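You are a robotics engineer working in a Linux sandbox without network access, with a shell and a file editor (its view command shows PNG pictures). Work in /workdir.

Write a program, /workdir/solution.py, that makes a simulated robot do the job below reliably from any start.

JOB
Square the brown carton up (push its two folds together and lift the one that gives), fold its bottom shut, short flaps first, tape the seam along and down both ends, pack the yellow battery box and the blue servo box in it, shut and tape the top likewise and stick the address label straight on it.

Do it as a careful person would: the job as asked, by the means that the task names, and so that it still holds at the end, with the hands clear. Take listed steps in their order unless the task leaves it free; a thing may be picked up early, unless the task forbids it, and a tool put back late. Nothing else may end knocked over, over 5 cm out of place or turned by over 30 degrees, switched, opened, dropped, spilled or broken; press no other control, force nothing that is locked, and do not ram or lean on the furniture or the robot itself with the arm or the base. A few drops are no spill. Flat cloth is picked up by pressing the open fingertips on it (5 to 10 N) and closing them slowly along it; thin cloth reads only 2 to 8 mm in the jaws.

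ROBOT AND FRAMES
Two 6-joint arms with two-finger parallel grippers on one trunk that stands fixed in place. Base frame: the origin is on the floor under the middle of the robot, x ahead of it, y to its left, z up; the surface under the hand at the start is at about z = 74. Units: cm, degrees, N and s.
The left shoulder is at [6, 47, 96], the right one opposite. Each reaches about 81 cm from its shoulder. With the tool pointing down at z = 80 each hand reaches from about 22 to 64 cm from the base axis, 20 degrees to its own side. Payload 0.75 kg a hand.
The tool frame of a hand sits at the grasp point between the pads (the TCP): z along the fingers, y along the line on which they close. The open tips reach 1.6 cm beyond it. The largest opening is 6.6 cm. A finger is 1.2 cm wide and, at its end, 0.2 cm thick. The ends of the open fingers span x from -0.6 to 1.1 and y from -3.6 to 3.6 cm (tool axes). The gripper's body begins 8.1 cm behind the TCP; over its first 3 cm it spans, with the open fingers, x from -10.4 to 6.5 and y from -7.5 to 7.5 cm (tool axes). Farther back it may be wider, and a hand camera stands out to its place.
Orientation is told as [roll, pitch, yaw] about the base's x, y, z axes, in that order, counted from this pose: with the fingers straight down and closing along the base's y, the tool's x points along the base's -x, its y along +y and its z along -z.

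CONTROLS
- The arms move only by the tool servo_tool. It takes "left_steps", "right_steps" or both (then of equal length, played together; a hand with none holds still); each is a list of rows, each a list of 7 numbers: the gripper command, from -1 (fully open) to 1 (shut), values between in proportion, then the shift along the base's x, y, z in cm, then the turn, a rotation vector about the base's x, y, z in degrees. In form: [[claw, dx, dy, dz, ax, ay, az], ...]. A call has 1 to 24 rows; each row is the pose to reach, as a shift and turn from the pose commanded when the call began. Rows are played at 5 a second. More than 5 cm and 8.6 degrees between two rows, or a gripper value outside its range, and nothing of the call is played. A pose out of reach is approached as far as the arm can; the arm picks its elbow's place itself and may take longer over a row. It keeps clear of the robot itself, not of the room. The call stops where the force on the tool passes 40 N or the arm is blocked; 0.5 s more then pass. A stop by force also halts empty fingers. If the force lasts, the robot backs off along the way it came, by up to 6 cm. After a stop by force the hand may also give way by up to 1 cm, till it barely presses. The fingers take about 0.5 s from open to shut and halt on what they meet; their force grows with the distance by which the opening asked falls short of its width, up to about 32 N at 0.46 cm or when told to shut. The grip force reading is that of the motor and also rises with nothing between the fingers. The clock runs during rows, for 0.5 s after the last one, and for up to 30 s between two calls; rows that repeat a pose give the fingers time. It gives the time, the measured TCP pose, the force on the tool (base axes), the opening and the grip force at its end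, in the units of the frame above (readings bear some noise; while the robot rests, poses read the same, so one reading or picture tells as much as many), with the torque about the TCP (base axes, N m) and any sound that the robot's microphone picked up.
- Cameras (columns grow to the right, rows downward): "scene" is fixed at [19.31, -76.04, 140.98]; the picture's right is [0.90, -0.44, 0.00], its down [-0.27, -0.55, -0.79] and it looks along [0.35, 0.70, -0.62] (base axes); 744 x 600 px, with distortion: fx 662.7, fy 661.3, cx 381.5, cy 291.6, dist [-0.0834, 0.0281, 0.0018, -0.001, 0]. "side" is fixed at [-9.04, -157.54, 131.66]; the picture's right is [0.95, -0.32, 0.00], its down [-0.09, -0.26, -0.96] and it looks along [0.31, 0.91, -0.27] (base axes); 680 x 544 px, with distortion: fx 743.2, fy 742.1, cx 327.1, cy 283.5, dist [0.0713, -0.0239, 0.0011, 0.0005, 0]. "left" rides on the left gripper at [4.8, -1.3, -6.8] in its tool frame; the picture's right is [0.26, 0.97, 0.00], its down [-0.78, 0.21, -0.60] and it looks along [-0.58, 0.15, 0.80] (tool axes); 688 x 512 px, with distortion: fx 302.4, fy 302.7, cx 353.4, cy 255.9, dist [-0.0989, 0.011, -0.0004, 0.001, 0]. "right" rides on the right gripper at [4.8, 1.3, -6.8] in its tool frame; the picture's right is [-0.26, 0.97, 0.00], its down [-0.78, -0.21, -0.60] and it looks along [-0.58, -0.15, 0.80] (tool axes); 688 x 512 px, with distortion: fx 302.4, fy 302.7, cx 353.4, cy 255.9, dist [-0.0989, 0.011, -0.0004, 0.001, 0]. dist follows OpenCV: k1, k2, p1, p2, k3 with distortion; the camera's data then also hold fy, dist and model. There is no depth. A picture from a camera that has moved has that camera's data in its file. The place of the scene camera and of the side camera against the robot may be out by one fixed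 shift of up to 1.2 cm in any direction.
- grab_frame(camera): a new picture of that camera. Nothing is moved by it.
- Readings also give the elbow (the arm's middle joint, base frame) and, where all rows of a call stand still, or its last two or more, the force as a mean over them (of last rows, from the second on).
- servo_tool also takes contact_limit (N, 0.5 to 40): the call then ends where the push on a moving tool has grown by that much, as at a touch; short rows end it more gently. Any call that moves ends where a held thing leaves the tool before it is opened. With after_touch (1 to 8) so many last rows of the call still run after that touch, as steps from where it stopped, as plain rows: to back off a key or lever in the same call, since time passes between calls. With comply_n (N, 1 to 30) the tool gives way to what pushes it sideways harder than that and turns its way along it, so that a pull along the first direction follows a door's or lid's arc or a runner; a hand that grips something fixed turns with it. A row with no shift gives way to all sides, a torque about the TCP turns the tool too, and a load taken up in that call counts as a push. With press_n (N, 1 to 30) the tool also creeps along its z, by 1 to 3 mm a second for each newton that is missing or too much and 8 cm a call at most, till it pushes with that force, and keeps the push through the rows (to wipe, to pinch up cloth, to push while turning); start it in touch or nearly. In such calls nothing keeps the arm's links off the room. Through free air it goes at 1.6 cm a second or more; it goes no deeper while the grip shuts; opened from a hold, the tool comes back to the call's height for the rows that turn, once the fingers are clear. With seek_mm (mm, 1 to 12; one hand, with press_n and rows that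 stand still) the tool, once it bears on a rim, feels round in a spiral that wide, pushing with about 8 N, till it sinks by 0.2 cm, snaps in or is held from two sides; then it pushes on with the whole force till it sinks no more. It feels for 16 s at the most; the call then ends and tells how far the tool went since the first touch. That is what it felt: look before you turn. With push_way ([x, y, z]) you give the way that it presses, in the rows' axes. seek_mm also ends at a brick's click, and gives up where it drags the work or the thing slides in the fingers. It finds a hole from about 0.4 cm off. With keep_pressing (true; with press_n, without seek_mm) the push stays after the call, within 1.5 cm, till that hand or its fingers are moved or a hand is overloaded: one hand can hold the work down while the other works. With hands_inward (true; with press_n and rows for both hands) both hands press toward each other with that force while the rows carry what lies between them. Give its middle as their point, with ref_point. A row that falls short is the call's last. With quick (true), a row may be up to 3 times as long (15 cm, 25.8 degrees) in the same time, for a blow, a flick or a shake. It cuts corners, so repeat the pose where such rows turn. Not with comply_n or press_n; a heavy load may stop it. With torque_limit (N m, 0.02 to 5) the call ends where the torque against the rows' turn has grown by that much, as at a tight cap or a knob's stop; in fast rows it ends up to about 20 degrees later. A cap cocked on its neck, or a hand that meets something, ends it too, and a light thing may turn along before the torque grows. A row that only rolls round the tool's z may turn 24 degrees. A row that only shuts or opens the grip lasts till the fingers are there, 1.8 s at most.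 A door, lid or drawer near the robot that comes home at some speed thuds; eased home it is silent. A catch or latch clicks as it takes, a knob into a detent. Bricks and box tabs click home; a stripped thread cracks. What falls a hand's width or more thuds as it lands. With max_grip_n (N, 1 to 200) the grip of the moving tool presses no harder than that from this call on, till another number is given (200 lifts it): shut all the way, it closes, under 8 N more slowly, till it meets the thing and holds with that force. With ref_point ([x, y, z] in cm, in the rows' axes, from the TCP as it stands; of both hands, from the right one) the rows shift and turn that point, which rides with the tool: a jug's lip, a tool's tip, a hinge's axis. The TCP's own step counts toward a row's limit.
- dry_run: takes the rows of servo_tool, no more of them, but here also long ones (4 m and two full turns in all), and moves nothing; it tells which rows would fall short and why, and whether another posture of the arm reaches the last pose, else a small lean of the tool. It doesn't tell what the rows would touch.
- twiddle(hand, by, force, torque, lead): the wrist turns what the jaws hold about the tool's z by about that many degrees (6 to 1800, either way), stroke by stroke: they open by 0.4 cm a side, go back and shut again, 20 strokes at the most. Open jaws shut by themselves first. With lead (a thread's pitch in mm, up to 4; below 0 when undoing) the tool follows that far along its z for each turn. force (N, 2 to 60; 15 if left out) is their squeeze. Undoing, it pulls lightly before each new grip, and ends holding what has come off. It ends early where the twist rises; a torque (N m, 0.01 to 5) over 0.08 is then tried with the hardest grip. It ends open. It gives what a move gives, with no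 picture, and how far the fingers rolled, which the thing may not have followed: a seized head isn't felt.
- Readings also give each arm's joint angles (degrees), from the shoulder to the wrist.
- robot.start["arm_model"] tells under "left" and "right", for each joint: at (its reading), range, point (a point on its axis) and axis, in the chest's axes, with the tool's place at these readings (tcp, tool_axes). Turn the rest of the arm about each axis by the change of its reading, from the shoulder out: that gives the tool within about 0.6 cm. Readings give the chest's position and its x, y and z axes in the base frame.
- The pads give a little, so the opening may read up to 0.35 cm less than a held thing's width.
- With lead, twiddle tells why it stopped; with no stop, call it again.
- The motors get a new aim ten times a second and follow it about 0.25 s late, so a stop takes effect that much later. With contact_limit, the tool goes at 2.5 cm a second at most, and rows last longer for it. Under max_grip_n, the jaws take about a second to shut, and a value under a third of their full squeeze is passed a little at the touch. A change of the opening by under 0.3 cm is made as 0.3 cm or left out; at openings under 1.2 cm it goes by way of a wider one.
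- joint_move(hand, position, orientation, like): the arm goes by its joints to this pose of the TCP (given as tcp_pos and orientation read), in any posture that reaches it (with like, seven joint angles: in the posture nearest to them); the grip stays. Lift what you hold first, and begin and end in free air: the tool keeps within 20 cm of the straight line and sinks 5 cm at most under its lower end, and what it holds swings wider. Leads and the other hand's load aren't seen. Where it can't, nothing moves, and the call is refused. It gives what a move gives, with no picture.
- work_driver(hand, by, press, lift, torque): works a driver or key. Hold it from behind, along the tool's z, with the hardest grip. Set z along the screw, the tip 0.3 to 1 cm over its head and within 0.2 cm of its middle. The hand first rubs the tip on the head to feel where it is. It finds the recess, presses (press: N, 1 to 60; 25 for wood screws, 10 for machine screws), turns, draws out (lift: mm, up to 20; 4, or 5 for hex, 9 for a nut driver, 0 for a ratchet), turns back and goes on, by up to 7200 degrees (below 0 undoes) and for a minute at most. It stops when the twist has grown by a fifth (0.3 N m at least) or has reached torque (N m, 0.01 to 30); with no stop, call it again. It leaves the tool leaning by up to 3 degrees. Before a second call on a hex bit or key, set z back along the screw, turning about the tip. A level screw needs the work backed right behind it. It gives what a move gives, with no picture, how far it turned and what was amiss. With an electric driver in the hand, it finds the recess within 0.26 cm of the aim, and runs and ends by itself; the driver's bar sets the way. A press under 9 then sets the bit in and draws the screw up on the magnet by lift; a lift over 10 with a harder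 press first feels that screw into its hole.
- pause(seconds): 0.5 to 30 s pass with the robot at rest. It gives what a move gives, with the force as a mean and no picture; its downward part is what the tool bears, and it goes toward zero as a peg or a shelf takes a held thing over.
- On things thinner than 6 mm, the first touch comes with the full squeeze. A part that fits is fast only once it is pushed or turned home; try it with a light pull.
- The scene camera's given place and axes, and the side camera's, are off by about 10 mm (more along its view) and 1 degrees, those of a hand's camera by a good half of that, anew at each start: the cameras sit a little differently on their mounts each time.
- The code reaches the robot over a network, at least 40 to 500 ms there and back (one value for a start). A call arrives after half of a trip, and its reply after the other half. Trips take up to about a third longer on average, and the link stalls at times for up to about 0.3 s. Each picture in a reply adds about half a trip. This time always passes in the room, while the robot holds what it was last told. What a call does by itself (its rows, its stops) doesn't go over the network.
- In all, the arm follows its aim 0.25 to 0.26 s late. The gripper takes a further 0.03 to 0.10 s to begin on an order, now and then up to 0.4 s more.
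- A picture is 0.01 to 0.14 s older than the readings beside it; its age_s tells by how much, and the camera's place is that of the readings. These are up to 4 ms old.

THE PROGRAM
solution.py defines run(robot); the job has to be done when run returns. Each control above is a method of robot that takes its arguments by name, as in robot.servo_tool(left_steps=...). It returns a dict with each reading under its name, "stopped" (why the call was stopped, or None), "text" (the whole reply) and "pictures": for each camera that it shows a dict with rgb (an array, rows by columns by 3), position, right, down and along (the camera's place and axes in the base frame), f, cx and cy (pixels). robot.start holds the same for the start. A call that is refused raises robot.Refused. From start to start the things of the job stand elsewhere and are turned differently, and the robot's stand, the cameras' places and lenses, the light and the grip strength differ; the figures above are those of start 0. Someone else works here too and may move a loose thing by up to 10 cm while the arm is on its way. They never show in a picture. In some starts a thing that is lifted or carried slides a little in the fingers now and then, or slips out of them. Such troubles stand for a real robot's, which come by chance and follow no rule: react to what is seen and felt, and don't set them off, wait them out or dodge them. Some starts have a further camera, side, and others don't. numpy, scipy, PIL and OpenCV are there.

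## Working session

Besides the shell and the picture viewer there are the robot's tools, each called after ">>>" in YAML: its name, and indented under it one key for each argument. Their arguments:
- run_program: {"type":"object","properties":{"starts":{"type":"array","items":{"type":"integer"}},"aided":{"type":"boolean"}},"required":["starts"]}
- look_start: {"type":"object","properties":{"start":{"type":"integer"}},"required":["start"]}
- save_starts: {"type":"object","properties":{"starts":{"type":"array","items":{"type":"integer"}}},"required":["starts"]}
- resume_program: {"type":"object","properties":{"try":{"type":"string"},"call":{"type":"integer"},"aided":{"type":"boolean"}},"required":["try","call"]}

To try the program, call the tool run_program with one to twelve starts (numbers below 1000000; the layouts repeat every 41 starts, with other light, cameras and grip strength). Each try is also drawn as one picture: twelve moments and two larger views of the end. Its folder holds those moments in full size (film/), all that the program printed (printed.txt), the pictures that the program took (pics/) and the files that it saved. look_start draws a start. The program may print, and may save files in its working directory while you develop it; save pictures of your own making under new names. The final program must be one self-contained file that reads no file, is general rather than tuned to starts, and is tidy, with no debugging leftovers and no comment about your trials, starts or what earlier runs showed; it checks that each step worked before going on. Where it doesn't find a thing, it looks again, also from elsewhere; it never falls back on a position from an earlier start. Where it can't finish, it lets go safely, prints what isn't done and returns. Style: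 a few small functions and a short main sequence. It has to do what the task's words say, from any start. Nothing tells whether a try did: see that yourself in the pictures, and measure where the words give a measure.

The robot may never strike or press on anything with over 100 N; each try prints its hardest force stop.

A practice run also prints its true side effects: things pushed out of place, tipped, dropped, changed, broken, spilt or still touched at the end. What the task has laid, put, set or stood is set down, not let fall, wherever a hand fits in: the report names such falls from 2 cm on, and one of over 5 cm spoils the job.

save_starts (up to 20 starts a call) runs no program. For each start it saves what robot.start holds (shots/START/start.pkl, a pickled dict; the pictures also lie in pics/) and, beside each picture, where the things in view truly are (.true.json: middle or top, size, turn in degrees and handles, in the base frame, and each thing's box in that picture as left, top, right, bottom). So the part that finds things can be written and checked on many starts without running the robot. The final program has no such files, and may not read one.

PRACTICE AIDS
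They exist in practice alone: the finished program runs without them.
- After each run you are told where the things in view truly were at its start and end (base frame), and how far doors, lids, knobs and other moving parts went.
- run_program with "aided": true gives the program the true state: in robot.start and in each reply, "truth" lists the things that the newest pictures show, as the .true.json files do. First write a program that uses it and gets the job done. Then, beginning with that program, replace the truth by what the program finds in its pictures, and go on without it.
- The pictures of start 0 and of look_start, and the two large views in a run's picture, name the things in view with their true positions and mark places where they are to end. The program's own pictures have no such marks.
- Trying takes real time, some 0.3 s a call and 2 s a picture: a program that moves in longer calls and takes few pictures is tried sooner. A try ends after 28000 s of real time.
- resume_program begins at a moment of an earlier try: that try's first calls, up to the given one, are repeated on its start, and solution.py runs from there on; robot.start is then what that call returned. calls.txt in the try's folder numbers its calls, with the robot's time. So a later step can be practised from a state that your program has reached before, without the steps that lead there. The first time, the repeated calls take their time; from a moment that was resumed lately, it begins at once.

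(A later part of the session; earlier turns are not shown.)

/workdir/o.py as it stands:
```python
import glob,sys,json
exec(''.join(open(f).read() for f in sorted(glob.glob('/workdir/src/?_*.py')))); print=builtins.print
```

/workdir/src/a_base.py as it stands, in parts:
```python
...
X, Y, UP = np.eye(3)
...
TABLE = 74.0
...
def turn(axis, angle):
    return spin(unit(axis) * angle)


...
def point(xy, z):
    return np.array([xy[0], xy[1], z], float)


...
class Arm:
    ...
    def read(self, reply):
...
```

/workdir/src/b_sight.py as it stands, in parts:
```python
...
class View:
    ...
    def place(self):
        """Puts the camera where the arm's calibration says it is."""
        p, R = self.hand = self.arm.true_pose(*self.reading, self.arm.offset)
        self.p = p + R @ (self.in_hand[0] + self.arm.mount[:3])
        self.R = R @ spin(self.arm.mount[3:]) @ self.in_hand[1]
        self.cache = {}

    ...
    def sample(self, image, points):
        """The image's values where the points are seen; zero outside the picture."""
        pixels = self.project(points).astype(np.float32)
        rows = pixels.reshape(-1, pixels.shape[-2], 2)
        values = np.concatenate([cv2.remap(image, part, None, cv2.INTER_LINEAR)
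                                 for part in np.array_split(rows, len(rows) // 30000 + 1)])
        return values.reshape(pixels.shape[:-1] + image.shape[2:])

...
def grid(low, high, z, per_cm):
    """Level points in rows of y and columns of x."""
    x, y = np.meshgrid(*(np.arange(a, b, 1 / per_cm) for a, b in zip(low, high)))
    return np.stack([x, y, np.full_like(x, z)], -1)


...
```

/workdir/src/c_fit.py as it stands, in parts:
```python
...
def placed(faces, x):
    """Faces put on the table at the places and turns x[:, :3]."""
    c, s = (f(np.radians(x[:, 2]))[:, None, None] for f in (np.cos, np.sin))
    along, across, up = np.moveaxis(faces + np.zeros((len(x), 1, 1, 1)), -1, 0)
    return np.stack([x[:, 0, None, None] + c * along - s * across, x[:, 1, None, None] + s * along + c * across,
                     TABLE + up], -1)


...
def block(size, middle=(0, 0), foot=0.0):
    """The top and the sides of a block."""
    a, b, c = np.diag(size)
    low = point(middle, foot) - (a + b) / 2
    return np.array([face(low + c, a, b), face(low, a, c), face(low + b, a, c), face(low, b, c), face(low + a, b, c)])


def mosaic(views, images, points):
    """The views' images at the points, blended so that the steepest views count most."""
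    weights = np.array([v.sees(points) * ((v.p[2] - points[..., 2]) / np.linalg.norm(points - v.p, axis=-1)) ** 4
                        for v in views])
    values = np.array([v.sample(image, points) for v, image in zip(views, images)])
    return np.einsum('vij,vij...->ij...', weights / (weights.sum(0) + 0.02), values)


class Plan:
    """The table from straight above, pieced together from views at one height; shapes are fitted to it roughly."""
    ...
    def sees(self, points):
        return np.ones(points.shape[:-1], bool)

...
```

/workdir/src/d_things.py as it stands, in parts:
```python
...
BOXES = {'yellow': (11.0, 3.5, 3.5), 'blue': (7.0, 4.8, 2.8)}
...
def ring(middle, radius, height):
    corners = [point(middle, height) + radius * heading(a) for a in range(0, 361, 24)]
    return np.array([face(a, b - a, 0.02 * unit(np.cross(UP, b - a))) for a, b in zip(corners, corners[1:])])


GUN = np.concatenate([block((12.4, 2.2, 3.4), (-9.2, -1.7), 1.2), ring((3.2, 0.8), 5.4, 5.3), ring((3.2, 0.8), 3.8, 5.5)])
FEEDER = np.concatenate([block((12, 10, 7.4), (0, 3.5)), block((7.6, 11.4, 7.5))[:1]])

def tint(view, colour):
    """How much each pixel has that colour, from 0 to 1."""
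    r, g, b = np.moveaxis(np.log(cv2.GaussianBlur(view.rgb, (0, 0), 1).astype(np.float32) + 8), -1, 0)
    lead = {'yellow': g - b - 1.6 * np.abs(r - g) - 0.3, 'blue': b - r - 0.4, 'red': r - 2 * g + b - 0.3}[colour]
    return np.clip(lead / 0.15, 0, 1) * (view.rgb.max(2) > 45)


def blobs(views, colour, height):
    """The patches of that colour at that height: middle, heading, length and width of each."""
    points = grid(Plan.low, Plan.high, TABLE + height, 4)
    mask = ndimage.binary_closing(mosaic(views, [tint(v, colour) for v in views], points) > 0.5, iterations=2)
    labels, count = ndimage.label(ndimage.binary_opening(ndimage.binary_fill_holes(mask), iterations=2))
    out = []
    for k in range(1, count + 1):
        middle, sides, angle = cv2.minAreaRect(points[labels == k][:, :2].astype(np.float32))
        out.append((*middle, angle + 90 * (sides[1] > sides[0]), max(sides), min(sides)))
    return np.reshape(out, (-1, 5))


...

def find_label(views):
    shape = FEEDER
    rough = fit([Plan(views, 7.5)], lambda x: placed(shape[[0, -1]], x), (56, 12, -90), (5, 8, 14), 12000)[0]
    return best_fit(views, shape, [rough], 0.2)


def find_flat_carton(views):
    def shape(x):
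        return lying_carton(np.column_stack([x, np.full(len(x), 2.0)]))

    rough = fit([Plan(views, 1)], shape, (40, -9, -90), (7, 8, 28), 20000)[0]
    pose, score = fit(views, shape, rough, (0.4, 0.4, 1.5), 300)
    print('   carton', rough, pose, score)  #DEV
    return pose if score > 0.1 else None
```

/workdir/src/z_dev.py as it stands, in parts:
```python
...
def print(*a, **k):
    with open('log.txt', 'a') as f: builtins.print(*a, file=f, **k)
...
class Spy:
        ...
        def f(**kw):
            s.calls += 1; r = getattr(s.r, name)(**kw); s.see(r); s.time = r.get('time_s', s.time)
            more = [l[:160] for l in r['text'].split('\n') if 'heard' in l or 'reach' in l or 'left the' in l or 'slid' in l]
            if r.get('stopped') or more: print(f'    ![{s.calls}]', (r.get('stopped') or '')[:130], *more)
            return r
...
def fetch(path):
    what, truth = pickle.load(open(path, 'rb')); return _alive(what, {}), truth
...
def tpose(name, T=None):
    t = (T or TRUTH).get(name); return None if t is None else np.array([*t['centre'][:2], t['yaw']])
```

View /workdir/v/a.png

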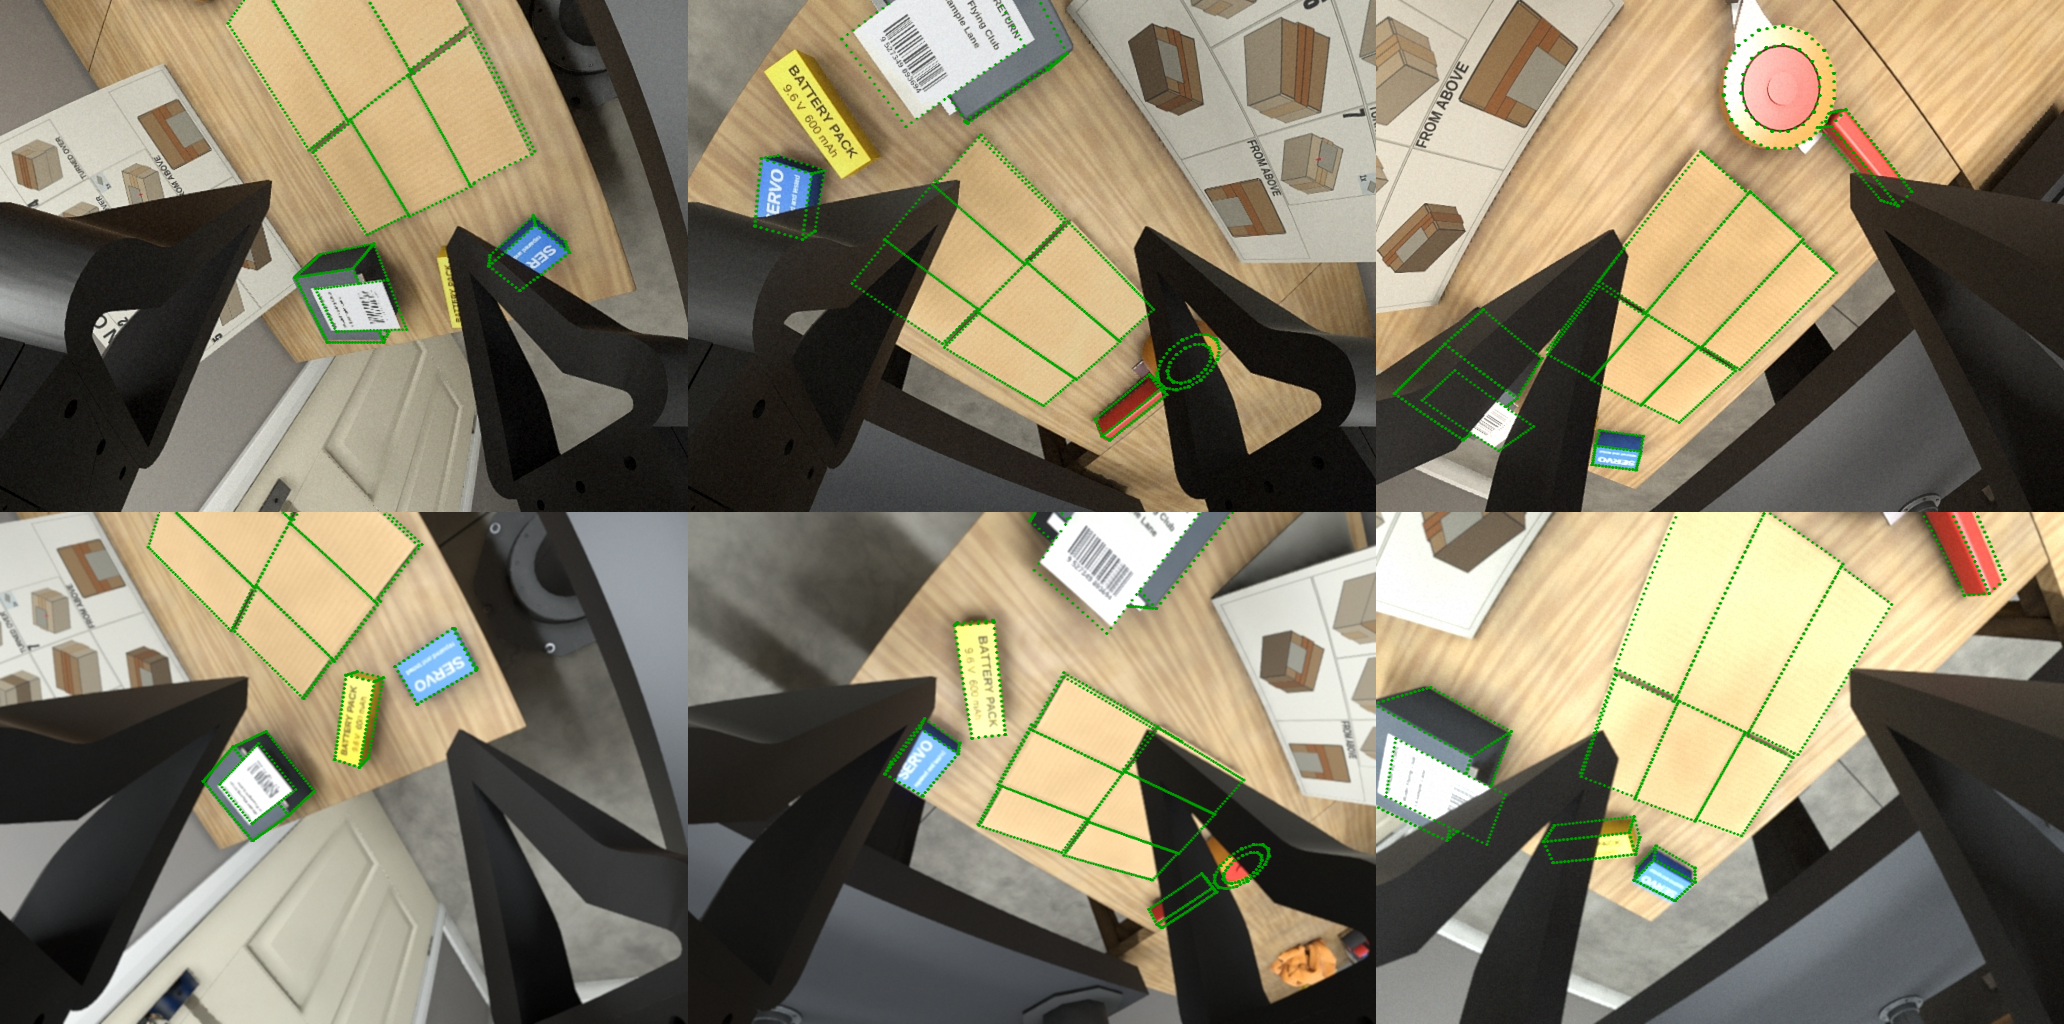

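```bash
cd /workdir && cat > t9.py <<'EOF'
exec(open('/workdir/o.py').read())
ims=[]
for d in sorted(glob.glob('runs/075*')):
    views,T=fetch(d+'/cal.pk2'); [v.place() for v in views]
    print(d,blobs(views,'yellow',3.5),blobs(views,'red',4),blobs(views,'red',5.5))
    for name,z,n in (('address label',81.5,9),('red tape gun',79.5,16)):
        x=tpose(name,T); c=point(x,z)
        vs=sorted(views,key=lambda v:np.linalg.norm(v.p-c)+100*(1-v.sees(grid(c[:2]-6,c[:2]+6,z,1)).mean()))[:1]
        for v in vs:
            P=grid([-n,-9],[n,9],0,17)@turn(UP,x[2]).T+c; im=v.sample(v.rgb,P)[::-1,:,::-1].copy()
            ims.append(im)
cv2.imwrite('v/a.png',np.vstack([np.hstack(ims[:4]),np.hstack(ims[4:])]))
EOF
python3 t9.py
```

```text
runs/075_start13 [[ 37.77  20.83  73.3    6.25   3.74]
 [ 40.3   27.19 155.22   4.71   3.63]] [[ 33.75 -33.12 178.64  13.03   3.52]
 [ 46.5  -31.12 180.     6.5    3.75]] [[ 34.38 -33.12   0.    11.75   4.25]
 [ 46.03 -30.98 168.69   6.91   5.83]]
runs/075_start16 [[35.43 -0.05  5.19 11.11  4.03]] [[ 35.26 -53.24  21.25  11.47   3.61]
 [ 49.   -49.38 135.     7.25   7.25]] [[ 35.07 -52.85  22.38  10.63   2.73]
 [ 48.   -49.13  45.     6.89   6.89]]
runs/075_start21 [[45.12 18.12 90.   12.25  4.25]] [[ 41.75 -36.48   1.25  13.     3.73]
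 [ 54.75 -34.88   0.     7.5    6.25]] [[ 41.79 -36.96   2.6   12.54   3.42]
 [ 54.12 -34.75  90.     7.     6.75]]
runs/075_start28 [[ 53.89 -47.49  50.19   8.58   3.07]
 [ 48.75 -49.25  45.     0.71   0.71]
 [ 54.44 -41.31 135.     2.47   0.88]
 [ 42.65   7.09  47.12  11.07   3.96]] [[ 50.5  -44.88  90.     7.25   7.  ]
 [ 37.27 -46.61 176.19  13.02   2.21]] [[ 49.5  -44.75  90.     7.     6.5 ]
 [ 37.65 -46.76 177.14  11.26   2.27]]
```

View /workdir/v/a.png

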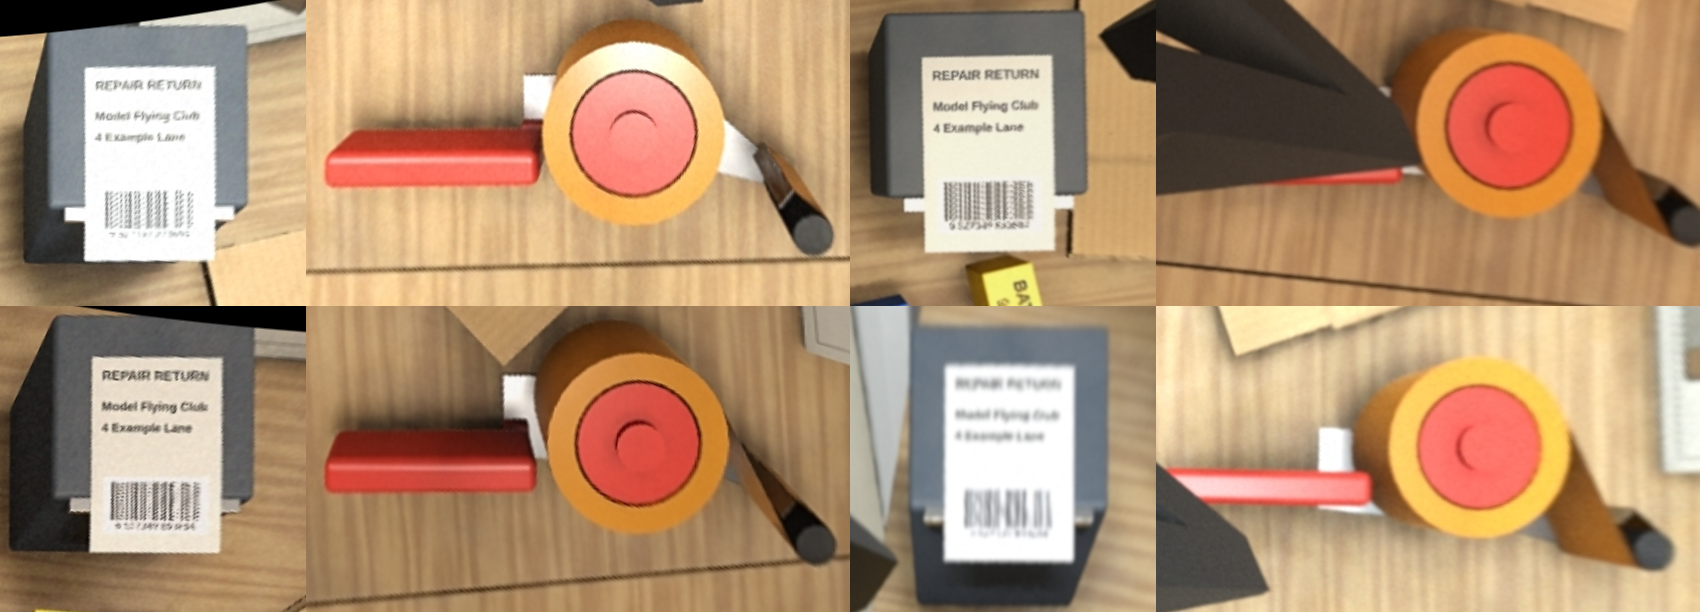

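```bash
cd /workdir && python3 - <<'EOF'
s=open('src/d_things.py').read()
a=s.index('def blobs('); b=s.index('def find_label(')
s=s[:a]+'''def spots(views, colour, outlines, turns):
    """The two likeliest poses at which these level outlines are filled with that colour."""
    points = grid(Plan.low, Plan.high, TABLE + outlines[0][0, 2], 3)
    plan, scores = mosaic(views, [tint(v, colour) for v in views], points).astype(np.float32), []
    for angle in turns:
        inside = np.zeros((121, 121), np.float32)
        for outline in outlines:
            cv2.fillConvexPoly(inside, np.round(60 + 3 * outline @ turn(UP, angle).T)[:, :2].astype(np.int32), 1)
        around = cv2.dilate(inside, np.ones((9, 9))) - inside
        scores.append(cv2.filter2D(plan, -1, inside / inside.sum() - 0.5 * around / around.sum(),
                                   borderType=cv2.BORDER_CONSTANT))
    scores, out = np.array(scores), []
    while len(out) < 2 and scores.max() > 0.25:
        k, i, j = np.unravel_index(scores.argmax(), scores.shape)
        out.append((*points[i, j, :2], turns[k]))
        scores[:, np.linalg.norm(points - points[i, j], axis=-1) < 7] = 0
    return out


def best_fit(views, faces, guesses):
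    """The pose at which these faces fit best, tried from each guess; None where none fits well."""
    fits = [fit(views, lambda x: placed(faces, x), guess, (0.6, 0.6, 6), 600, 0.8) for guess in guesses]
    print('   fits', *[f'{x} {s:.2f}' for x, s in fits])  #DEV
    pose, score = max(fits, key=lambda f: f[1], default=(None, 0))
    return pose if score > 0.55 else None


def find_box(views, colour):
    faces = block(BOXES[colour])
    return best_fit(views, faces, spots(views, colour, faces[:1], range(0, 180, 10)))


def find_gun(views):
    return best_fit(views, GUN, spots(views, 'red', [HANDLE[0], HUB[:, 0]], range(-60, 61, 5)))


'''+s[b:]
s=s.replace('''GUN = np.concatenate([block((12.4, 2.2, 3.4), (-9.2, -1.7), 1.2), ring((3.2, 0.8), 5.4, 5.3), ring((3.2, 0.8), 3.8, 5.5)])
FEEDER = np.concatenate([block((12, 10, 7.4), (0, 3.5)), block((7.6, 11.4, 7.5))[:1]])''','''HANDLE, HUB = block((12.4, 2.2, 3.2), (-9.0, -1.7), 1.3), ring((3.3, 0.9), 3.75, 5.5)
GUN = np.concatenate([HANDLE, HUB, ring((3.3, 0.9), 5.3, 5.4)])
LABEL = block((7.6, 11.4, 7.5))[:1]
FEEDER = np.concatenate([LABEL, block((11.8, 10.9, 7.4), (0, 2.95))])''')
a=s.index('def find_label('); b=s.index('def find_flat_carton(')
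s=s[:a]+'''def find_label(views):
    rough = fit([Plan(views, 7.5)], lambda x: placed(FEEDER[:2], x), (56, 12, -90), (5, 8, 14), 12000)[0]
    return best_fit(views, FEEDER, [rough])


'''+s[b:]
s=s.replace("return pose if score > 0.1 else None","return pose if score > 0.5 else None")
open('src/d_things.py','w').write(s)
EOF
python3 t8.py
```

```text
   carton [ 36.46   2.43 -89.98] [ 36.3    2.37 -89.78] 0.8380720698711219
start13 brown carton [-0.8   0.07  0.22] 4.0
   fits [ 42.77 -31.34   0.63] 0.93 [ 30.24 -34.73 -80.07] 0.15
start13 red tape gun [-0.13  0.16  1.63] 2.1
   fits [  51.33   19.24 -101.85] 1.13
start13 address label [-0.57  0.24  0.15] 1.1
   fits [38.77 23.83 73.69] 1.31
start13 yellow battery box [-0.53  0.23 -0.31] 0.7
   fits [29.69 22.31 24.01] 1.32
start13 blue servo box [-0.61  0.21  0.01] 0.7
   carton [ 50.01 -17.42 -99.8 ] [ 49.85 -17.37 -99.63] 0.8657285111946762
start16 brown carton [0.15 0.93 1.37] 3.8
   fits [ 44.87 -50.29   8.76] 1.08
start16 red tape gun [1.37 0.91 1.76] 0.7
   fits [ 48.76   2.11 -96.95] 1.27
start16 address label [0.06 0.91 1.05] 1.2
   fits [35.42 -0.28  5.49] 1.42 [37.1  -0.13  5.47] 0.82
start16 yellow battery box [0.12 0.62 1.49] 1.3
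   fits [35.55  9.23  4.28] 1.35
start16 blue servo box [-0.05  0.63  1.28] 0.6
   carton [ 41.47  -5.64 -51.88] [ 41.57  -5.52 -51.83] 0.9054439442042443
start21 brown carton [ 0.17 -0.02  0.17] 3.6
   fits [ 50.75 -35.19  -4.91] 0.98 [ 36.05 -35.76 -85.11] 0.24
start21 red tape gun [ 0.15 -0.09  0.09] 2.0
   fits [ 55.4   18.48 -86.56] 1.34
start21 address label [ 0.2  -0.12 -0.56] 1.0
   fits [45.37 17.82 89.27] 1.47 [45.4  21.95 89.47] 0.76
start21 yellow battery box [ 0.17 -0.08 -0.73] 1.0
   fits [33.   15.31 43.91] 1.44
start21 blue servo box [ 0.1   0.01 -0.09] 0.7
   carton [ 41.1  -11.83 -73.92] [ 40.91 -11.84 -73.76] 0.752019017296104
start28 brown carton [-0.39 -0.14  0.24] 3.9
   fits [ 46.3  -45.08  -3.95] 0.89
start28 red tape gun [-0.1   0.32 -0.95] 0.9
   fits [ 59.62   7.75 -81.43] 1.03
start28 address label [-0.18 -0.35 -0.43] 1.1
   fits [42.84  6.94 48.19] 1.18 [ 57.32 -45.19 110.1 ] 0.32
start28 yellow battery box [-0.16 -0.26  0.19] 1.0
   fits [31.59  6.04  2.24] 1.02
start28 blue servo box [-0.01 -0.26  0.24] 0.7
```

```bash
cd /workdir && for r in 035 036 037 044; do echo "#### $r"; sed -n '/^def down(b/,$p' runs/${r}_start13/solution.py | tail -n +3; done
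```

```text
#### 035
def run(robot):
    b = Bot(robot); L, R = b.L, b.R
    x = restore(b, '029_start13/ck_a.pkl'); c, u = x['c'], x['u']; h = np.cross(UP, u)
    def P(a, d, z): return c + a * u + d * h + z * UP
    def tp(a, T=TIP): t = a.p + a.R @ T - c; return np.array([t @ u, t @ h, t[2]])
    e = np.radians(47); RR = tool(h * np.cos(e) - UP * np.sin(e), -UP)
    b.move(R, R.p + 3 * UP, free=True)
    b.move(R, P(14, -13.5, 2) - RR @ TIP, RR, SHUT, free=True); b.press(R, 3); z0 = tp(R)[2]; print(tp(R))
    b.move(R, P(14, -13.5, z0 + 1) - RR @ TIP, RR, free=True)
    b.grab('right')
    for d, z in ((-13, .15), (-11.1, .15), (-10.9, 1.5), (-10, 3), (-9, 4.2), (-9.5, 1.2)):
        b.move(R, P(14, d, z0 + z) - RR @ TIP, RR, step=0.4); print(d, z, tp(R), R.force, truth(b)['back bottom flap']['now'])
    if truth(b)['back bottom flap']['now'] > -3: return
    b.press(R, 12, keep=True); sf(b, 'pin'); print(tp(R))
    snap(b, 'a', ['right', 'side'])
    b.move(L, L.p + 8 * UP - 3 * X + 3 * Y, free=True); sf(b)
    p = R.p; d = np.array([-1, -8, 0])
    b.play({R: [(p, RR, SHUT)] * 2 + [(p + k / 12 * d, RR, SHUT) for k in range(1, 13)] + [(p + d, RR, SHUT)] * 3}, press_n=13, push_way=[0, 0, -1], keep_pressing=True)
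    c, u, h = frame(b); sf(b, 'slid'); print(tp(R))
    e = np.radians(45); tipL = np.array([0, 3.4, 1.6]); RL = tool(u * np.cos(e) - UP * np.sin(e), -UP)
    b.travel({L: (P(-12.5, -3, 7) - RL @ tipL, RL, OPEN)})
    b.move(L, P(-12.5, -3, 3) - RL @ tipL, RL, free=True); b.press(L, 3); zl = tp(L, tipL)[2]; print(zl)
    b.move(L, P(-12.5, -3, zl + 1) - RL @ tipL, RL, free=True)
    b.move(L, P(-12.5, -3, zl + 0.1) - RL @ tipL, RL, step=0.4)
    b.move(L, P(-9, -3, zl + 0.1) - RL @ tipL, RL, step=0.4); sf(b, 'under'); print(tp(L, tipL))
    ckpt(b, 'a', c=c, u=u, zl=zl)
    for al in (10, 20, 30, 40, 50):
        t = np.radians(al)
        b.move(L, P(10 - 18.5 * np.cos(t), -3, zl + 18.5 * np.sin(t)) - RL @ tipL, RL, step=0.6); sf(b, al); print(tp(L, tipL))
    snap(b, 'b', ['left', 'side'])
    b.go({L: [(P(10 - 19 * np.cos(t), -3, zl + 19 * np.sin(t)) - RL @ tipL, RL) for t in np.radians([35, 20, 5])] + [(P(-13, -3, zl + 2) - RL @ tipL, RL)]}, step=1); sf(b, 'rel')
    b.go({R: [(R.p + 0.8 * UP, None), (R.p - 3 * h + 2 * UP, None)]}, free=True); sf(b, 'out'); b.pause(5); sf(b, 'out'); tr(b)
    ckpt(b, 'b', c=c, u=u, zl=zl)
#### 036
def run(robot):
    b = Bot(robot); L, R = b.L, b.R
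    x = restore(b, '031_start13/ck_a.pkl'); b.grab('right'); b.pause(); c, u, h = frame(b)
    def P(a, d, z): return c + a * u + d * h + z * UP
    def tp(a, T=TIP): t = a.p + a.R @ T - c; return np.array([t @ u, t @ h, t[2]])
    e = np.radians(47); RR = tool(h * np.cos(e) - UP * np.sin(e), -UP)
    b.move(R, R.p - 5.5 * h + UP + 4 * u, free=True)
    b.move(R, P(15, -14, 2) - RR @ TIP, RR, SHUT, free=True)
    b.move(R, P(15, -9, 1.0) - RR @ TIP, RR, step=0.6, free=True)
    b.press(R, 14, keep=True); sf(b, 'pin'); print(tp(R)); tr(b)
    b.move(L, L.p + 8 * UP - 3 * X + 3 * Y, free=True); sf(b); c, u, h = frame(b)
    e = np.radians(45); tipL = np.array([0, 3.4, 1.6]); RL = tool(u * np.cos(e) - UP * np.sin(e), -UP)
    b.travel({L: (P(-12, -3, 9) - RL @ tipL, RL, OPEN)})
    b.move(L, P(-12, -3, 3) - RL @ tipL, RL, free=True); b.press(L, 3); zl = tp(L, tipL)[2]; print(zl)
    b.move(L, P(-12, -3, zl + 1) - RL @ tipL, RL, free=True)
    b.move(L, P(-12, -3, zl + 0.1) - RL @ tipL, RL, step=0.4)
    b.move(L, P(-9, -3, zl + 0.1) - RL @ tipL, RL, step=0.4); sf(b, 'under'); print(tp(L, tipL))
    ckpt(b, 'a', c=c, u=u, zl=zl)
    def at(al, r=18.7): t = np.radians(al); return P(10 - r * np.cos(t), -3, zl + r * np.sin(t)) - RL @ tipL, RL
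    for top in (20, 30, 40):
        b.go({L: [at(al) for al in range(5, top + 1, 5)]}, step=0.8); sf(b, top); print(tp(L, tipL))
        b.go({L: [at(al) for al in range(top - 5, -1, -5)]}, step=1.5); sf(b, 'rel')
    b.move(L, P(-13, -3, zl + 2) - RL @ tipL, RL); sf(b)
    b.go({R: [(R.p + 0.8 * UP, None), (R.p - 4 * h + 2 * UP, None)]}, free=True); sf(b, 'out'); b.pause(5); sf(b, 'out'); tr(b)
    ckpt(b, 'b', c=c, u=u, zl=zl)
#### 037
def run(robot):
    b = Bot(robot); L, R = b.L, b.R
    x = restore(b, '036_start13/ck_b.pkl'); c, u, h = frame(b)
    def P(a, d, z): return c + a * u + d * h + z * UP
    def tp(a, T=TIP): t = a.p + a.R @ T - c; return np.array([t @ u, t @ h, t[2]])
    def pose(tip, Rm): return tip - 1.6 * Rm[:, 2], Rm
    b.go({R: [(R.aim_p + 1.2 * UP, None), (R.aim_p - 4.5 * h + 2.5 * UP, None)]}, free=True); sf(b, 'out'); print(tp(R))
    b.go({R: [(R.aim_p + 12 * UP - h, None)], L: [(L.aim_p + 10 * UP, None)]}, free=True); b.pause(3); c, u, h = frame(b); sf(b, 'out')
    RL = tool(-UP + 0.8 * u, h); RR = tool(-UP - 0.2 * u, -h)
    print(joints('left', *pose(P(-12, 0, 1), RL)), joints('right', *pose(P(26, 0, 1), RR)))
    b.travel({L: (*pose(P(-11.5, -3, 9), RL), OPEN), R: (*pose(P(26, -3, 14), RR), OPEN)})
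    b.go({L: [pose(P(-11.5, -1, 3), RL)], R: [pose(P(26, -1, 2), RR)]}, free=True)
    for a in (L, R): b.press(a, 3)
    zl, zr = tp(L)[2], tp(R)[2]; print(tp(L), tp(R))
    b.go({L: [pose(P(-11.5, -1, zl + 1), RL)], R: [pose(P(26, -1, zr + 1), RR)]}, free=True)
    b.go({L: [pose(P(-11.5, -1, zl + .1), RL)], R: [pose(P(26, -1, zr + .2), RR)]}, step=0.5)
    snap(b, 'a', ['left', 'right']); c, u, h = frame(b); sf(b)
    ckpt(b, 'a', c=c, u=u, zl=zl, zr=zr)
    def at(th, s, pre): t = np.radians(th); return {L: [pose(P(-10.2 + s, -1, zl + .1), RL)], R: [pose(P(10.4 + s - pre + 14 * np.cos(t), -1, zr - 0.6 + 14 * np.sin(t)), RR)]}
    for th, s, pre in ((4, 0, 0), (4, 0, 1.2), (8, 0, 2), (15, 0, 2.2), (25, 1, 2.2), (40, 2, 2.2), (55, 4, 2.2), (70, 5, 2.2), (85, 6, 2.2)):
        b.go(at(th, s, pre), step=0.6); sf(b, th)
    snap(b, 'b', ['side', 'scene'])
    ckpt(b, 'b', c=c, u=u, zl=zl, zr=zr)
#### 044
ROLLER = np.array([14.15, -5.05, 0])
def gun_R(psi, phi):
    s = turn(UP, psi) @ X; f = np.radians(phi)
    gx = np.cos(f) * s - np.sin(f) * UP; gy = np.sin(f) * s + np.cos(f) * UP
    return np.column_stack([gx, gy, np.cross(gx, gy)])
def gt(b, tag=''):
    t = truth(b).get('red tape gun'); print(f'[{b.calls}]', tag, b.R.p, b.R.force.round(1), b.R.torque, b.R.width, t and (t['centre'], t['yaw'], t['tilt'], t['foot_top_z']), [(n, v) for n, v in truth(b).items() if 'tape' in n and 'gun' not in n] or '', [l for l in b.last['text'].split('\n') if 'sound' in l or 'hear' in l] or '')
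def run(robot):
    b = Bot(robot); L, R = b.L, b.R
    x = restore(b, '038_start13/ck_b.pkl'); zr = x['zr']; b.grab('scene'); b.pause()
    c, u, h = frame(b)
    def P(a, d, z): return c + a * u + d * h + z * UP
    RR = tool(-UP - 0.3 * u, -h)
    def at(th, pre): t = np.radians(th); return P(10.17 - 1.8 + 14.35 * np.cos(t), 0, 0.35 + 14.35 * np.sin(t) - pre) - 1.6 * RR[:, 2], RR
    b.go({R: [(R.aim_p + 10 * UP, RR), at(64, -3)]}, free=True); sf(b, 'above')
    b.go({R: [at(64, 0)] + [at(th, 0.9) for th in (70, 80, 90, 98)]}, step=0.7); sf(b, 'drag')
    b.go({L: [(L.aim_p - 4 * u + UP, None), (L.aim_p - 14 * u + 14 * UP, None)]}); sf(b, 'L away')
    for m in (120, 130, 140):
        b.go({R: [at(th, 0.9) for th in range(100, m + 1, 5)]}, step=0.7); sf(b, f'over {m}')
        b.go({R: [at(th, 0.9) for th in range(m, 89, -5)] + [at(90, -2)]}, step=0.7); sf(b, f'rest')
        if truth(b)['left wall']['now'] > 86: break
        c, u, h = frame(b); th0 = truth(b)['left wall']['now']
        b.go({R: [at(th0, -2), at(th0, 0)] + [at(th, 0.9) for th in np.linspace(th0 + 4, 98, 4)]}, step=0.7); sf(b, 'drag')
    snap(b, 'b', ['side', 'scene'])
    ckpt(b, 'b')
```

```bash
cd /workdir
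for r in 038 046 047 049 056 062 065; do echo "#### $r"; sed -n '/^def run(/,$p' runs/${r}_start13/solution.py; done
```

```text
#### 038
def run(robot):
    b = Bot(robot); L, R = b.L, b.R
    x = restore(b, '037_start13/ck_b.pkl'); c, u, zl, zr = x['c'], x['u'], x['zl'], x['zr']; h = np.cross(UP, u); b.grab('scene')
    def P(a, d, z): return c + a * u + d * h + z * UP
    def pose(tip, Rm): return tip - 1.6 * Rm[:, 2], Rm
    RL = tool(-UP + 0.8 * u, h); RR = tool(-UP - 0.2 * u, -h)
    def at(th, s, pre): t = np.radians(th); return pose(P(10.4 + s - pre + 14 * np.cos(t), -1, zr - 0.9 + 14 * np.sin(t)), RR)
    b.go({R: [at(th, 6, 0) for th in (80, 70, 60, 50, 40, 30)]}, step=1); sf(b, 'rel'); b.pause(5); sf(b, 'rel')
    b.go({R: [at(th, 6, 2) for th in (40, 50, 60, 70, 80, 90, 100, 105)]}, step=1); sf(b, 'sq'); b.pause(20); sf(b, 'held')
    b.go({R: [at(th, 6, 0) for th in (90, 80, 70, 60, 50, 40, 30)]}, step=1); sf(b, 'rel'); b.pause(5); sf(b, 'rel')
    snap(b, 'b', ['side', 'scene'])
    ckpt(b, 'b', c=c, u=u, zl=zl, zr=zr)
#### 046
def run(robot):
    b = Bot(robot); L, R = b.L, b.R
    restore(b, '044_start13/ck_b.pkl'); b.grab('scene'); b.pause()
    c, u, h = frame(b); yaw0 = np.degrees(np.arctan2(u[1], u[0]))
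    piv0 = c + 11.55 * h; piv1 = np.array([38 - 7.35, -12, 74.])
    def at(al, be, piv, yaw, depth=4.5, lift=0):
        u = turn(UP, yaw) @ X; h = np.cross(UP, u); A = turn(-u, al)
        H = piv + A @ (-16.1 * h + 14.5 * UP) + lift * UP
        z = turn(-u, be) @ h
        return H - depth * z, tool(z, np.cross(z, u) * SG)
    for SG in (1, -1):
        print(SG, [joints('right', *at(*a)).round() for a in ((0, 32, piv0, yaw0), (50, 105, piv1, -90), (90, 90, piv1, -90))], at(0, 32, piv0, yaw0)[1][:, 0])
    SG = max((1, -1), key=lambda s: 0)
    sl = {}
    for SG in (1, -1): sl[SG] = min(slack('right', *at(*a)) for a in ((0, 32, piv0, yaw0), (50, 105, piv1, -90), (90, 90, piv1, -90)))
    SG = max(sl, key=sl.get); print(sl)
    b.move(R, R.aim_p + 8 * UP)
    b.travel({R: (*at(0, 32, piv0, yaw0, 11, 3), OPEN)})
    b.go({R: [at(0, 32, piv0, yaw0, 10), at(0, 32, piv0, yaw0)]}, step=1.5); b.move(R, grip=SHUT); b.pause(); sf(b, 'pinch'); print(R.width)
    snap(b, 'a', ['side'])
    for al, be, t in ((10, 50, .3), (20, 65, .6), (30, 80, .9), (40, 95, 1), (50, 105, 1), (60, 105, 1), (70, 100, 1), (80, 95, 1), (90, 90, 1)):
        b.go({R: [at(al, be, piv0 + (piv1 - piv0) * t, yaw0 + (-90 - yaw0) * t, lift=0.2)]}, step=1.2, ang=4); tr(b, f'{al} F{R.force.round()}')
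        if al in (40, 70): snap(b, f'a{al}', ['side'])
    b.move(R, grip=OPEN); b.move(R, R.aim_p + 8 * UP); tr(b, 'free'); snap(b, 'b', ['side'])
    ckpt(b, 'b')
#### 047
def run(robot):
    b = Bot(robot); L, R = b.L, b.R
    restore(b, '046_start13/ck_b.pkl'); b.grab('scene'); b.pause()
    c, u, w = body(b); print(c, u)
    def at(a, th, rad=4.2, out=0.0, up=0):
        s = 1 if a is R else -1; t = np.radians(th); lean = np.radians(35 - 20 * th / 135)
        d = -s * u * np.sin(t) + UP * np.cos(t); n = s * u * np.cos(t) + UP * np.sin(t)
        tip = c + s * 10.17 * u + 4.2 * UP + rad * d + (0.3 + out) * n + up * UP
        z = -s * u * np.sin(lean) - UP * np.cos(lean)
        return tip - 1.6 * z, tool(z, -u), SHUT
    for a in (L, R): print([joints(a.side, *at(a, t)[:2]).round() for t in (0, 135)])
    b.move(R, R.aim_p + 3 * UP + 14 * u)
    b.travel({a: at(a, 0, out=4, up=5) for a in (L, R)})
    b.go({a: [at(a, 0, out=2)] for a in (L, R)}, free=True); snap(b, 'a', ['side'])
    for th in (30, 60, 90, 110, 125, 140):
        b.go({a: [at(a, th - 15), at(a, th)] for a in (L, R)}, step=0.5); tr(b, f'{th} F{L.force.round()}{R.force.round()}', [])
    snap(b, 'b', ['side', 'right'])
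    b.go({a: [at(a, 110), at(a, 80), at(a, 80, up=8)] for a in (L, R)}, step=0.8); tr(b, 'free')
    snap(b, 'c', ['right', 'side'])
    ckpt(b, 'b')
#### 049
def run(robot):
    b = Bot(robot); L, R = b.L, b.R
    restore(b, '047_start13/ck_b.pkl'); b.grab('scene'); b.pause()
    c, u, w = body(b)
    def at(a, mid, depth, g):
        s = 1 if a is R else -1
        z = unit(-UP + 0.2 * w); tip = c + s * (10.17 - mid) * u + (4.2 - depth) * UP + 1.0 * w
        return tip - 1.6 * z, tool(z, -u), g
    print([joints(a.side, *at(a, 1.5, 3, 0)[:2]).round() for a in (L, R)])
    b.go({a: [at(a, 1.2, -5, OPEN)] for a in (L, R)}, free=True)
    for wd in (1.8, 1.3, 0.8):
        b.go({a: [at(a, 1.2, -1, OPEN), at(a, 0.6, 3.2, OPEN)] for a in (L, R)}, step=0.7); tr(b, f'down F{L.force.round()}{R.force.round()}', [])
        b.go({a: [at(a, 0.5, 3.2, G(g)) for g in np.linspace(6, wd, 8)] + [at(a, 0.5, 3.2, G(wd))] * 3 for a in (L, R)}); tr(b, f'{wd} {L.width} {R.width} {b.last["left_grasp_force"]} {b.last["right_grasp_force"]}', [])
        if wd == 1.3: snap(b, 'a', ['side'])
        b.go({a: [at(a, 0.5, 3.2, G(g)) for g in np.linspace(wd, 5, 4)] + [at(a, 1, 0, OPEN), at(a, 1.2, -3, OPEN)] for a in (L, R)}, step=0.7); tr(b, 'free')
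        ckpt(b, f'w{wd}')
#### 056
def run(robot):
    b = Bot(robot); L, R = b.L, b.R
    restore(b, '051_start13/ck_t.pkl'); b.grab('scene'); b.pause()
    c, u, w = body(b); u = -u; w = np.cross(UP, u); print(c, u)      # u far, w left
    def on(s, th, rad, out=0.0, up=0):
        t = np.radians(th); d = -s * w * np.sin(t) + UP * np.cos(t); n = s * w * np.cos(t) + UP * np.sin(t)
        return c + s * 7.17 * w + 4.55 * UP + rad * d + (0.3 + out) * n + up * UP - 4.5 * u
    T = turn(u, 8); p = on(-1, -10, 5.5) + 4.5 * u; R0 = T @ R.aim_R
    b.move(R, R=R0); b.move(R, p); b.move(R, grip=SHUT); b.pause()
    T = turn(UP, -20); c1 = np.array([37, -11, c[2]]); b.move(R, c1 + T @ (p - c) + 0.3 * UP, T @ R0, step=1, ang=3)
    bear(b, R, 10); tr(b, f'R holds {R.force} {R.width}')
    c, u, w = body(b); u = -u; w = np.cross(UP, u)
    e = np.radians(28); d = turn(UP, 10) @ -w; Rl = tool(d * np.cos(e) - UP * np.sin(e), -np.cross(UP, d))
    Rr = tool(w * np.sin(0.7) - UP * np.cos(0.7), u)
    r = lambda tip: (tip - 1.6 * Rr[:, 2], Rr, OPEN)
    l = lambda tip: (tip - Rl @ [-0.6, 0, 1.6], Rl, SHUT)
    b.travel({L: l(on(1, 0, 4.5, 6, 1))}); st(b, 'L', 'L')
    b.go({L: [l(on(1, 0, 4.5, 2))]}, free=True)
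    b.go({L: [l(on(1, t, 3.7)) for t in range(0, 81, 10)]}, step=0.7); tr(b, f'L 80 {L.force}')
    print(bear(b, L, 16), L.aim_p); tr(b, f'L press {L.force} {L.p}')
    b.move(R, grip=-0.3); b.move(R, R.aim_p + 6 * UP); b.move(R, R.aim_p - 6 * w, free=True)
    c, u, w = body(b); u = -u; w = np.cross(UP, u)
    PR = best(R, [r(on(-1, -10, 5, 4, 3)), r(on(-1, -10, 5, 2))] + [r(on(-1, t, 4.7)) for t in range(-10, 81, 15)])
    b.travel({R: PR[0]})
    b.go({R: PR[1:]}, step=0.7); tr(b, f'R folded {R.force}'); print(bear(b, R, 16), R.aim_p); tr(b, f'R down {R.force} {R.p}')
    snap(b, 'b', ['left'])
    ckpt(b, 'a')
    z = L.p[2]; p = L.aim_p.copy(); p[2] = z + 0.8
    b.move(L, p, step=0.7); tr(b, f'L up {L.p}')
    c, u, w = body(b); u = -u; w = np.cross(UP, u)
    p = l(on(-1, 90, 5.2))[0]; p[2] = z + 0.8
    b.move(L, p, step=0.7); tr(b, f'L slid {L.force} {L.p}')
    print(bear(b, L, 22), L.aim_p); tr(b, f'L press {L.force} {L.p}', [])
    b.move(R, R.aim_p + 8 * UP - 4 * w, free=True); tr(b, 'R off'); snap(b, 'c', ['side', 'left'])
    ckpt(b, 'b')
    b.move(R, R.aim_p + 4 * UP - 8 * Y); b.travel({R: (np.array([40, -44, 95.]), DOWN, OPEN)}); b.grab('right'); b.pause(); gt(b, 'above')
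    t = truth(b)['red tape gun']; g0 = np.array(t['centre']); G0 = turn(UP, t['yaw'])
    grip = np.array([-4.8, -1.7, -0.5]); GR = DOWN
    b.move(R, g0 + G0 @ grip + 8 * UP, G0 @ GR, -0.5, free=True)
    b.move(R, g0 + G0 @ grip, step=1); gt(b, 'down')
    b.move(R, grip=SHUT); b.pause(1); gt(b, 'shut')
    b.move(R, R.aim_p + 32 * UP, step=1.5); b.grab('side'); b.pause(); gt(b, 'lifted')
    GR = turn(Y, -32) @ DOWN; grip = np.array([-4.9, -1.7, 0]) + 0.5 * GR[:, 2]
    c, u, w = body(b); u = -u; w = np.cross(UP, u); psi = np.degrees(np.arctan2(u[1], u[0])); top = c + 4.9 * UP
    def at(al, up, phi=78, side=0):
        G = gun_R(psi, phi); return top + al * u + up * UP + side * w + G @ (grip - ROLLER), G @ GR
    b.go({R: [at(14, 5, side=-15), at(14, 5)]}, step=1.5, ang=4, free=True); b.grab('side'); b.pause(); gt(b, 'hang'); print(top + 14 * u + 5 * UP, at(14, 5)[0] - gun_R(psi, 78) @ grip)
    snap(b, 'd', ['side', 'left', 'scene']); b.pause(); st(b)
    ckpt(b, 'c')
#### 062
def run(robot):
    global GR, GRIP
    b = Bot(robot); L, R = b.L, b.R
    restore(b, '056_start13/ck_b.pkl'); b.pause()
    b.move(R, R.aim_p + 4 * UP - 8 * Y); b.travel({R: (np.array([40, -44, 95.]), DOWN, OPEN)}); b.grab('right'); b.pause(); gt(b, 'above')
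    t = truth(b)['red tape gun']; g0 = np.array(t['centre']); G0 = turn(UP, t['yaw'])
    grip = np.array([-5.2, -1.7, -0.5]); p = g0 + G0 @ grip
    Rg = max([turn(UP, d) @ G0 @ DOWN @ FLIP for d in (0, -3, 3, -6, 6)], key=lambda r: min(slack('right', p, r), 2)); print(joints('right', p, Rg))
    b.travel({R: (p + 10 * UP, Rg, -0.5)})
    b.move(R, p, step=1); gt(b, 'down'); snap(b, 'a', ['right'])
    b.move(R, grip=SHUT); b.pause(1); gt(b, 'shut')
    for k in range(4):
        b.move(R, R.aim_p + 7 * UP, step=1.5); gt(b, 'lifted')
    snap(b, 'b', ['right', 'side']); b.pause(); t = truth(b)['red tape gun']; pivot = t['tilt'] - 5
    GR = turn(Y, -pivot) @ DOWN @ FLIP; GRIP = np.array([-5.2, -1.7, 0]) + 0.5 * GR[:, 2]
    j = Job(b)
    b.travel({R: (*j.at(14, 7, 78, -12), SHUT)}); j.go((14, 7), step=2); gt(b, 'hang'); snap(b, 'c', ['right', 'side'])
    ckpt(b, 'a', pivot=pivot)
#### 065
def run(robot):
    b = Bot(robot); L, R = b.L, b.R
    restore(b, '062_start13/ck_a.pkl'); b.grab('side'); b.pause()
    j = Job(b)
    j.go((14.5, 2), (14.5, -3.5), step=1.5)
    j.go((10, -3.5)); j.go((10, 4), (8, 4)); j.go((7, 1.5)); j.go((1, 0.7, 75))
    z = L.p[2]; p = L.aim_p.copy(); p[2] = z + 2; b.move(L, p, step=0.7)
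    p = j.top + 0 * j.u + 5.3 * j.w - L.aim_R @ [-0.6, 0, 1.6]; p[2] = z + 2; b.move(L, p); bear(b, L, 18); tr(b, 'L aside')
    for al in (-3, -6, -9, -10.5, -11.5): j.go((al, 0.3, 72), step=1)
    snap(b, 'a', ['left']); ckpt(b, 'a')
    j.go((-12.5, 2, 72)); j.go((-13.5, 2, 60), (-14, 1.5, 45), (-14.5, 1, 28), step=1); snap(b, 'b', ['left', 'side']); ckpt(b, 'b')
    j.go((-14.5, -1, 28))
    for al in (-13, -12, -11, -10, -9):
        j.go((al, -1, 28))
    snap(b, 'c', ['side', 'left'])
    for up in (-3, -5, -7): j.go((-9, up, 28))
    snap(b, 'd', ['side']); ckpt(b, 'c')
    j.go((-15, -6.5, 28))
    j.go((-18, 0, 40)); j.go((-18, 6, 60))
    b.move(L, L.aim_p + 9 * UP + 8 * j.w, free=True)
    c = j.top - 4.9 * UP; at_ = c - 10 * j.u + 2 * UP; frm = c - 22 * j.u + 10 * j.w + 8 * UP
    j.go((-5, 8, 78, -20), step=2.5)
    p, Rm = look_pose('left', at_, frm, np.cross(UP, at_ - frm)); b.travel({L: (p + 6 * UP, Rm, OPEN)}); b.move(L, p); snap(b, 'e', ['left', 'side'])
```

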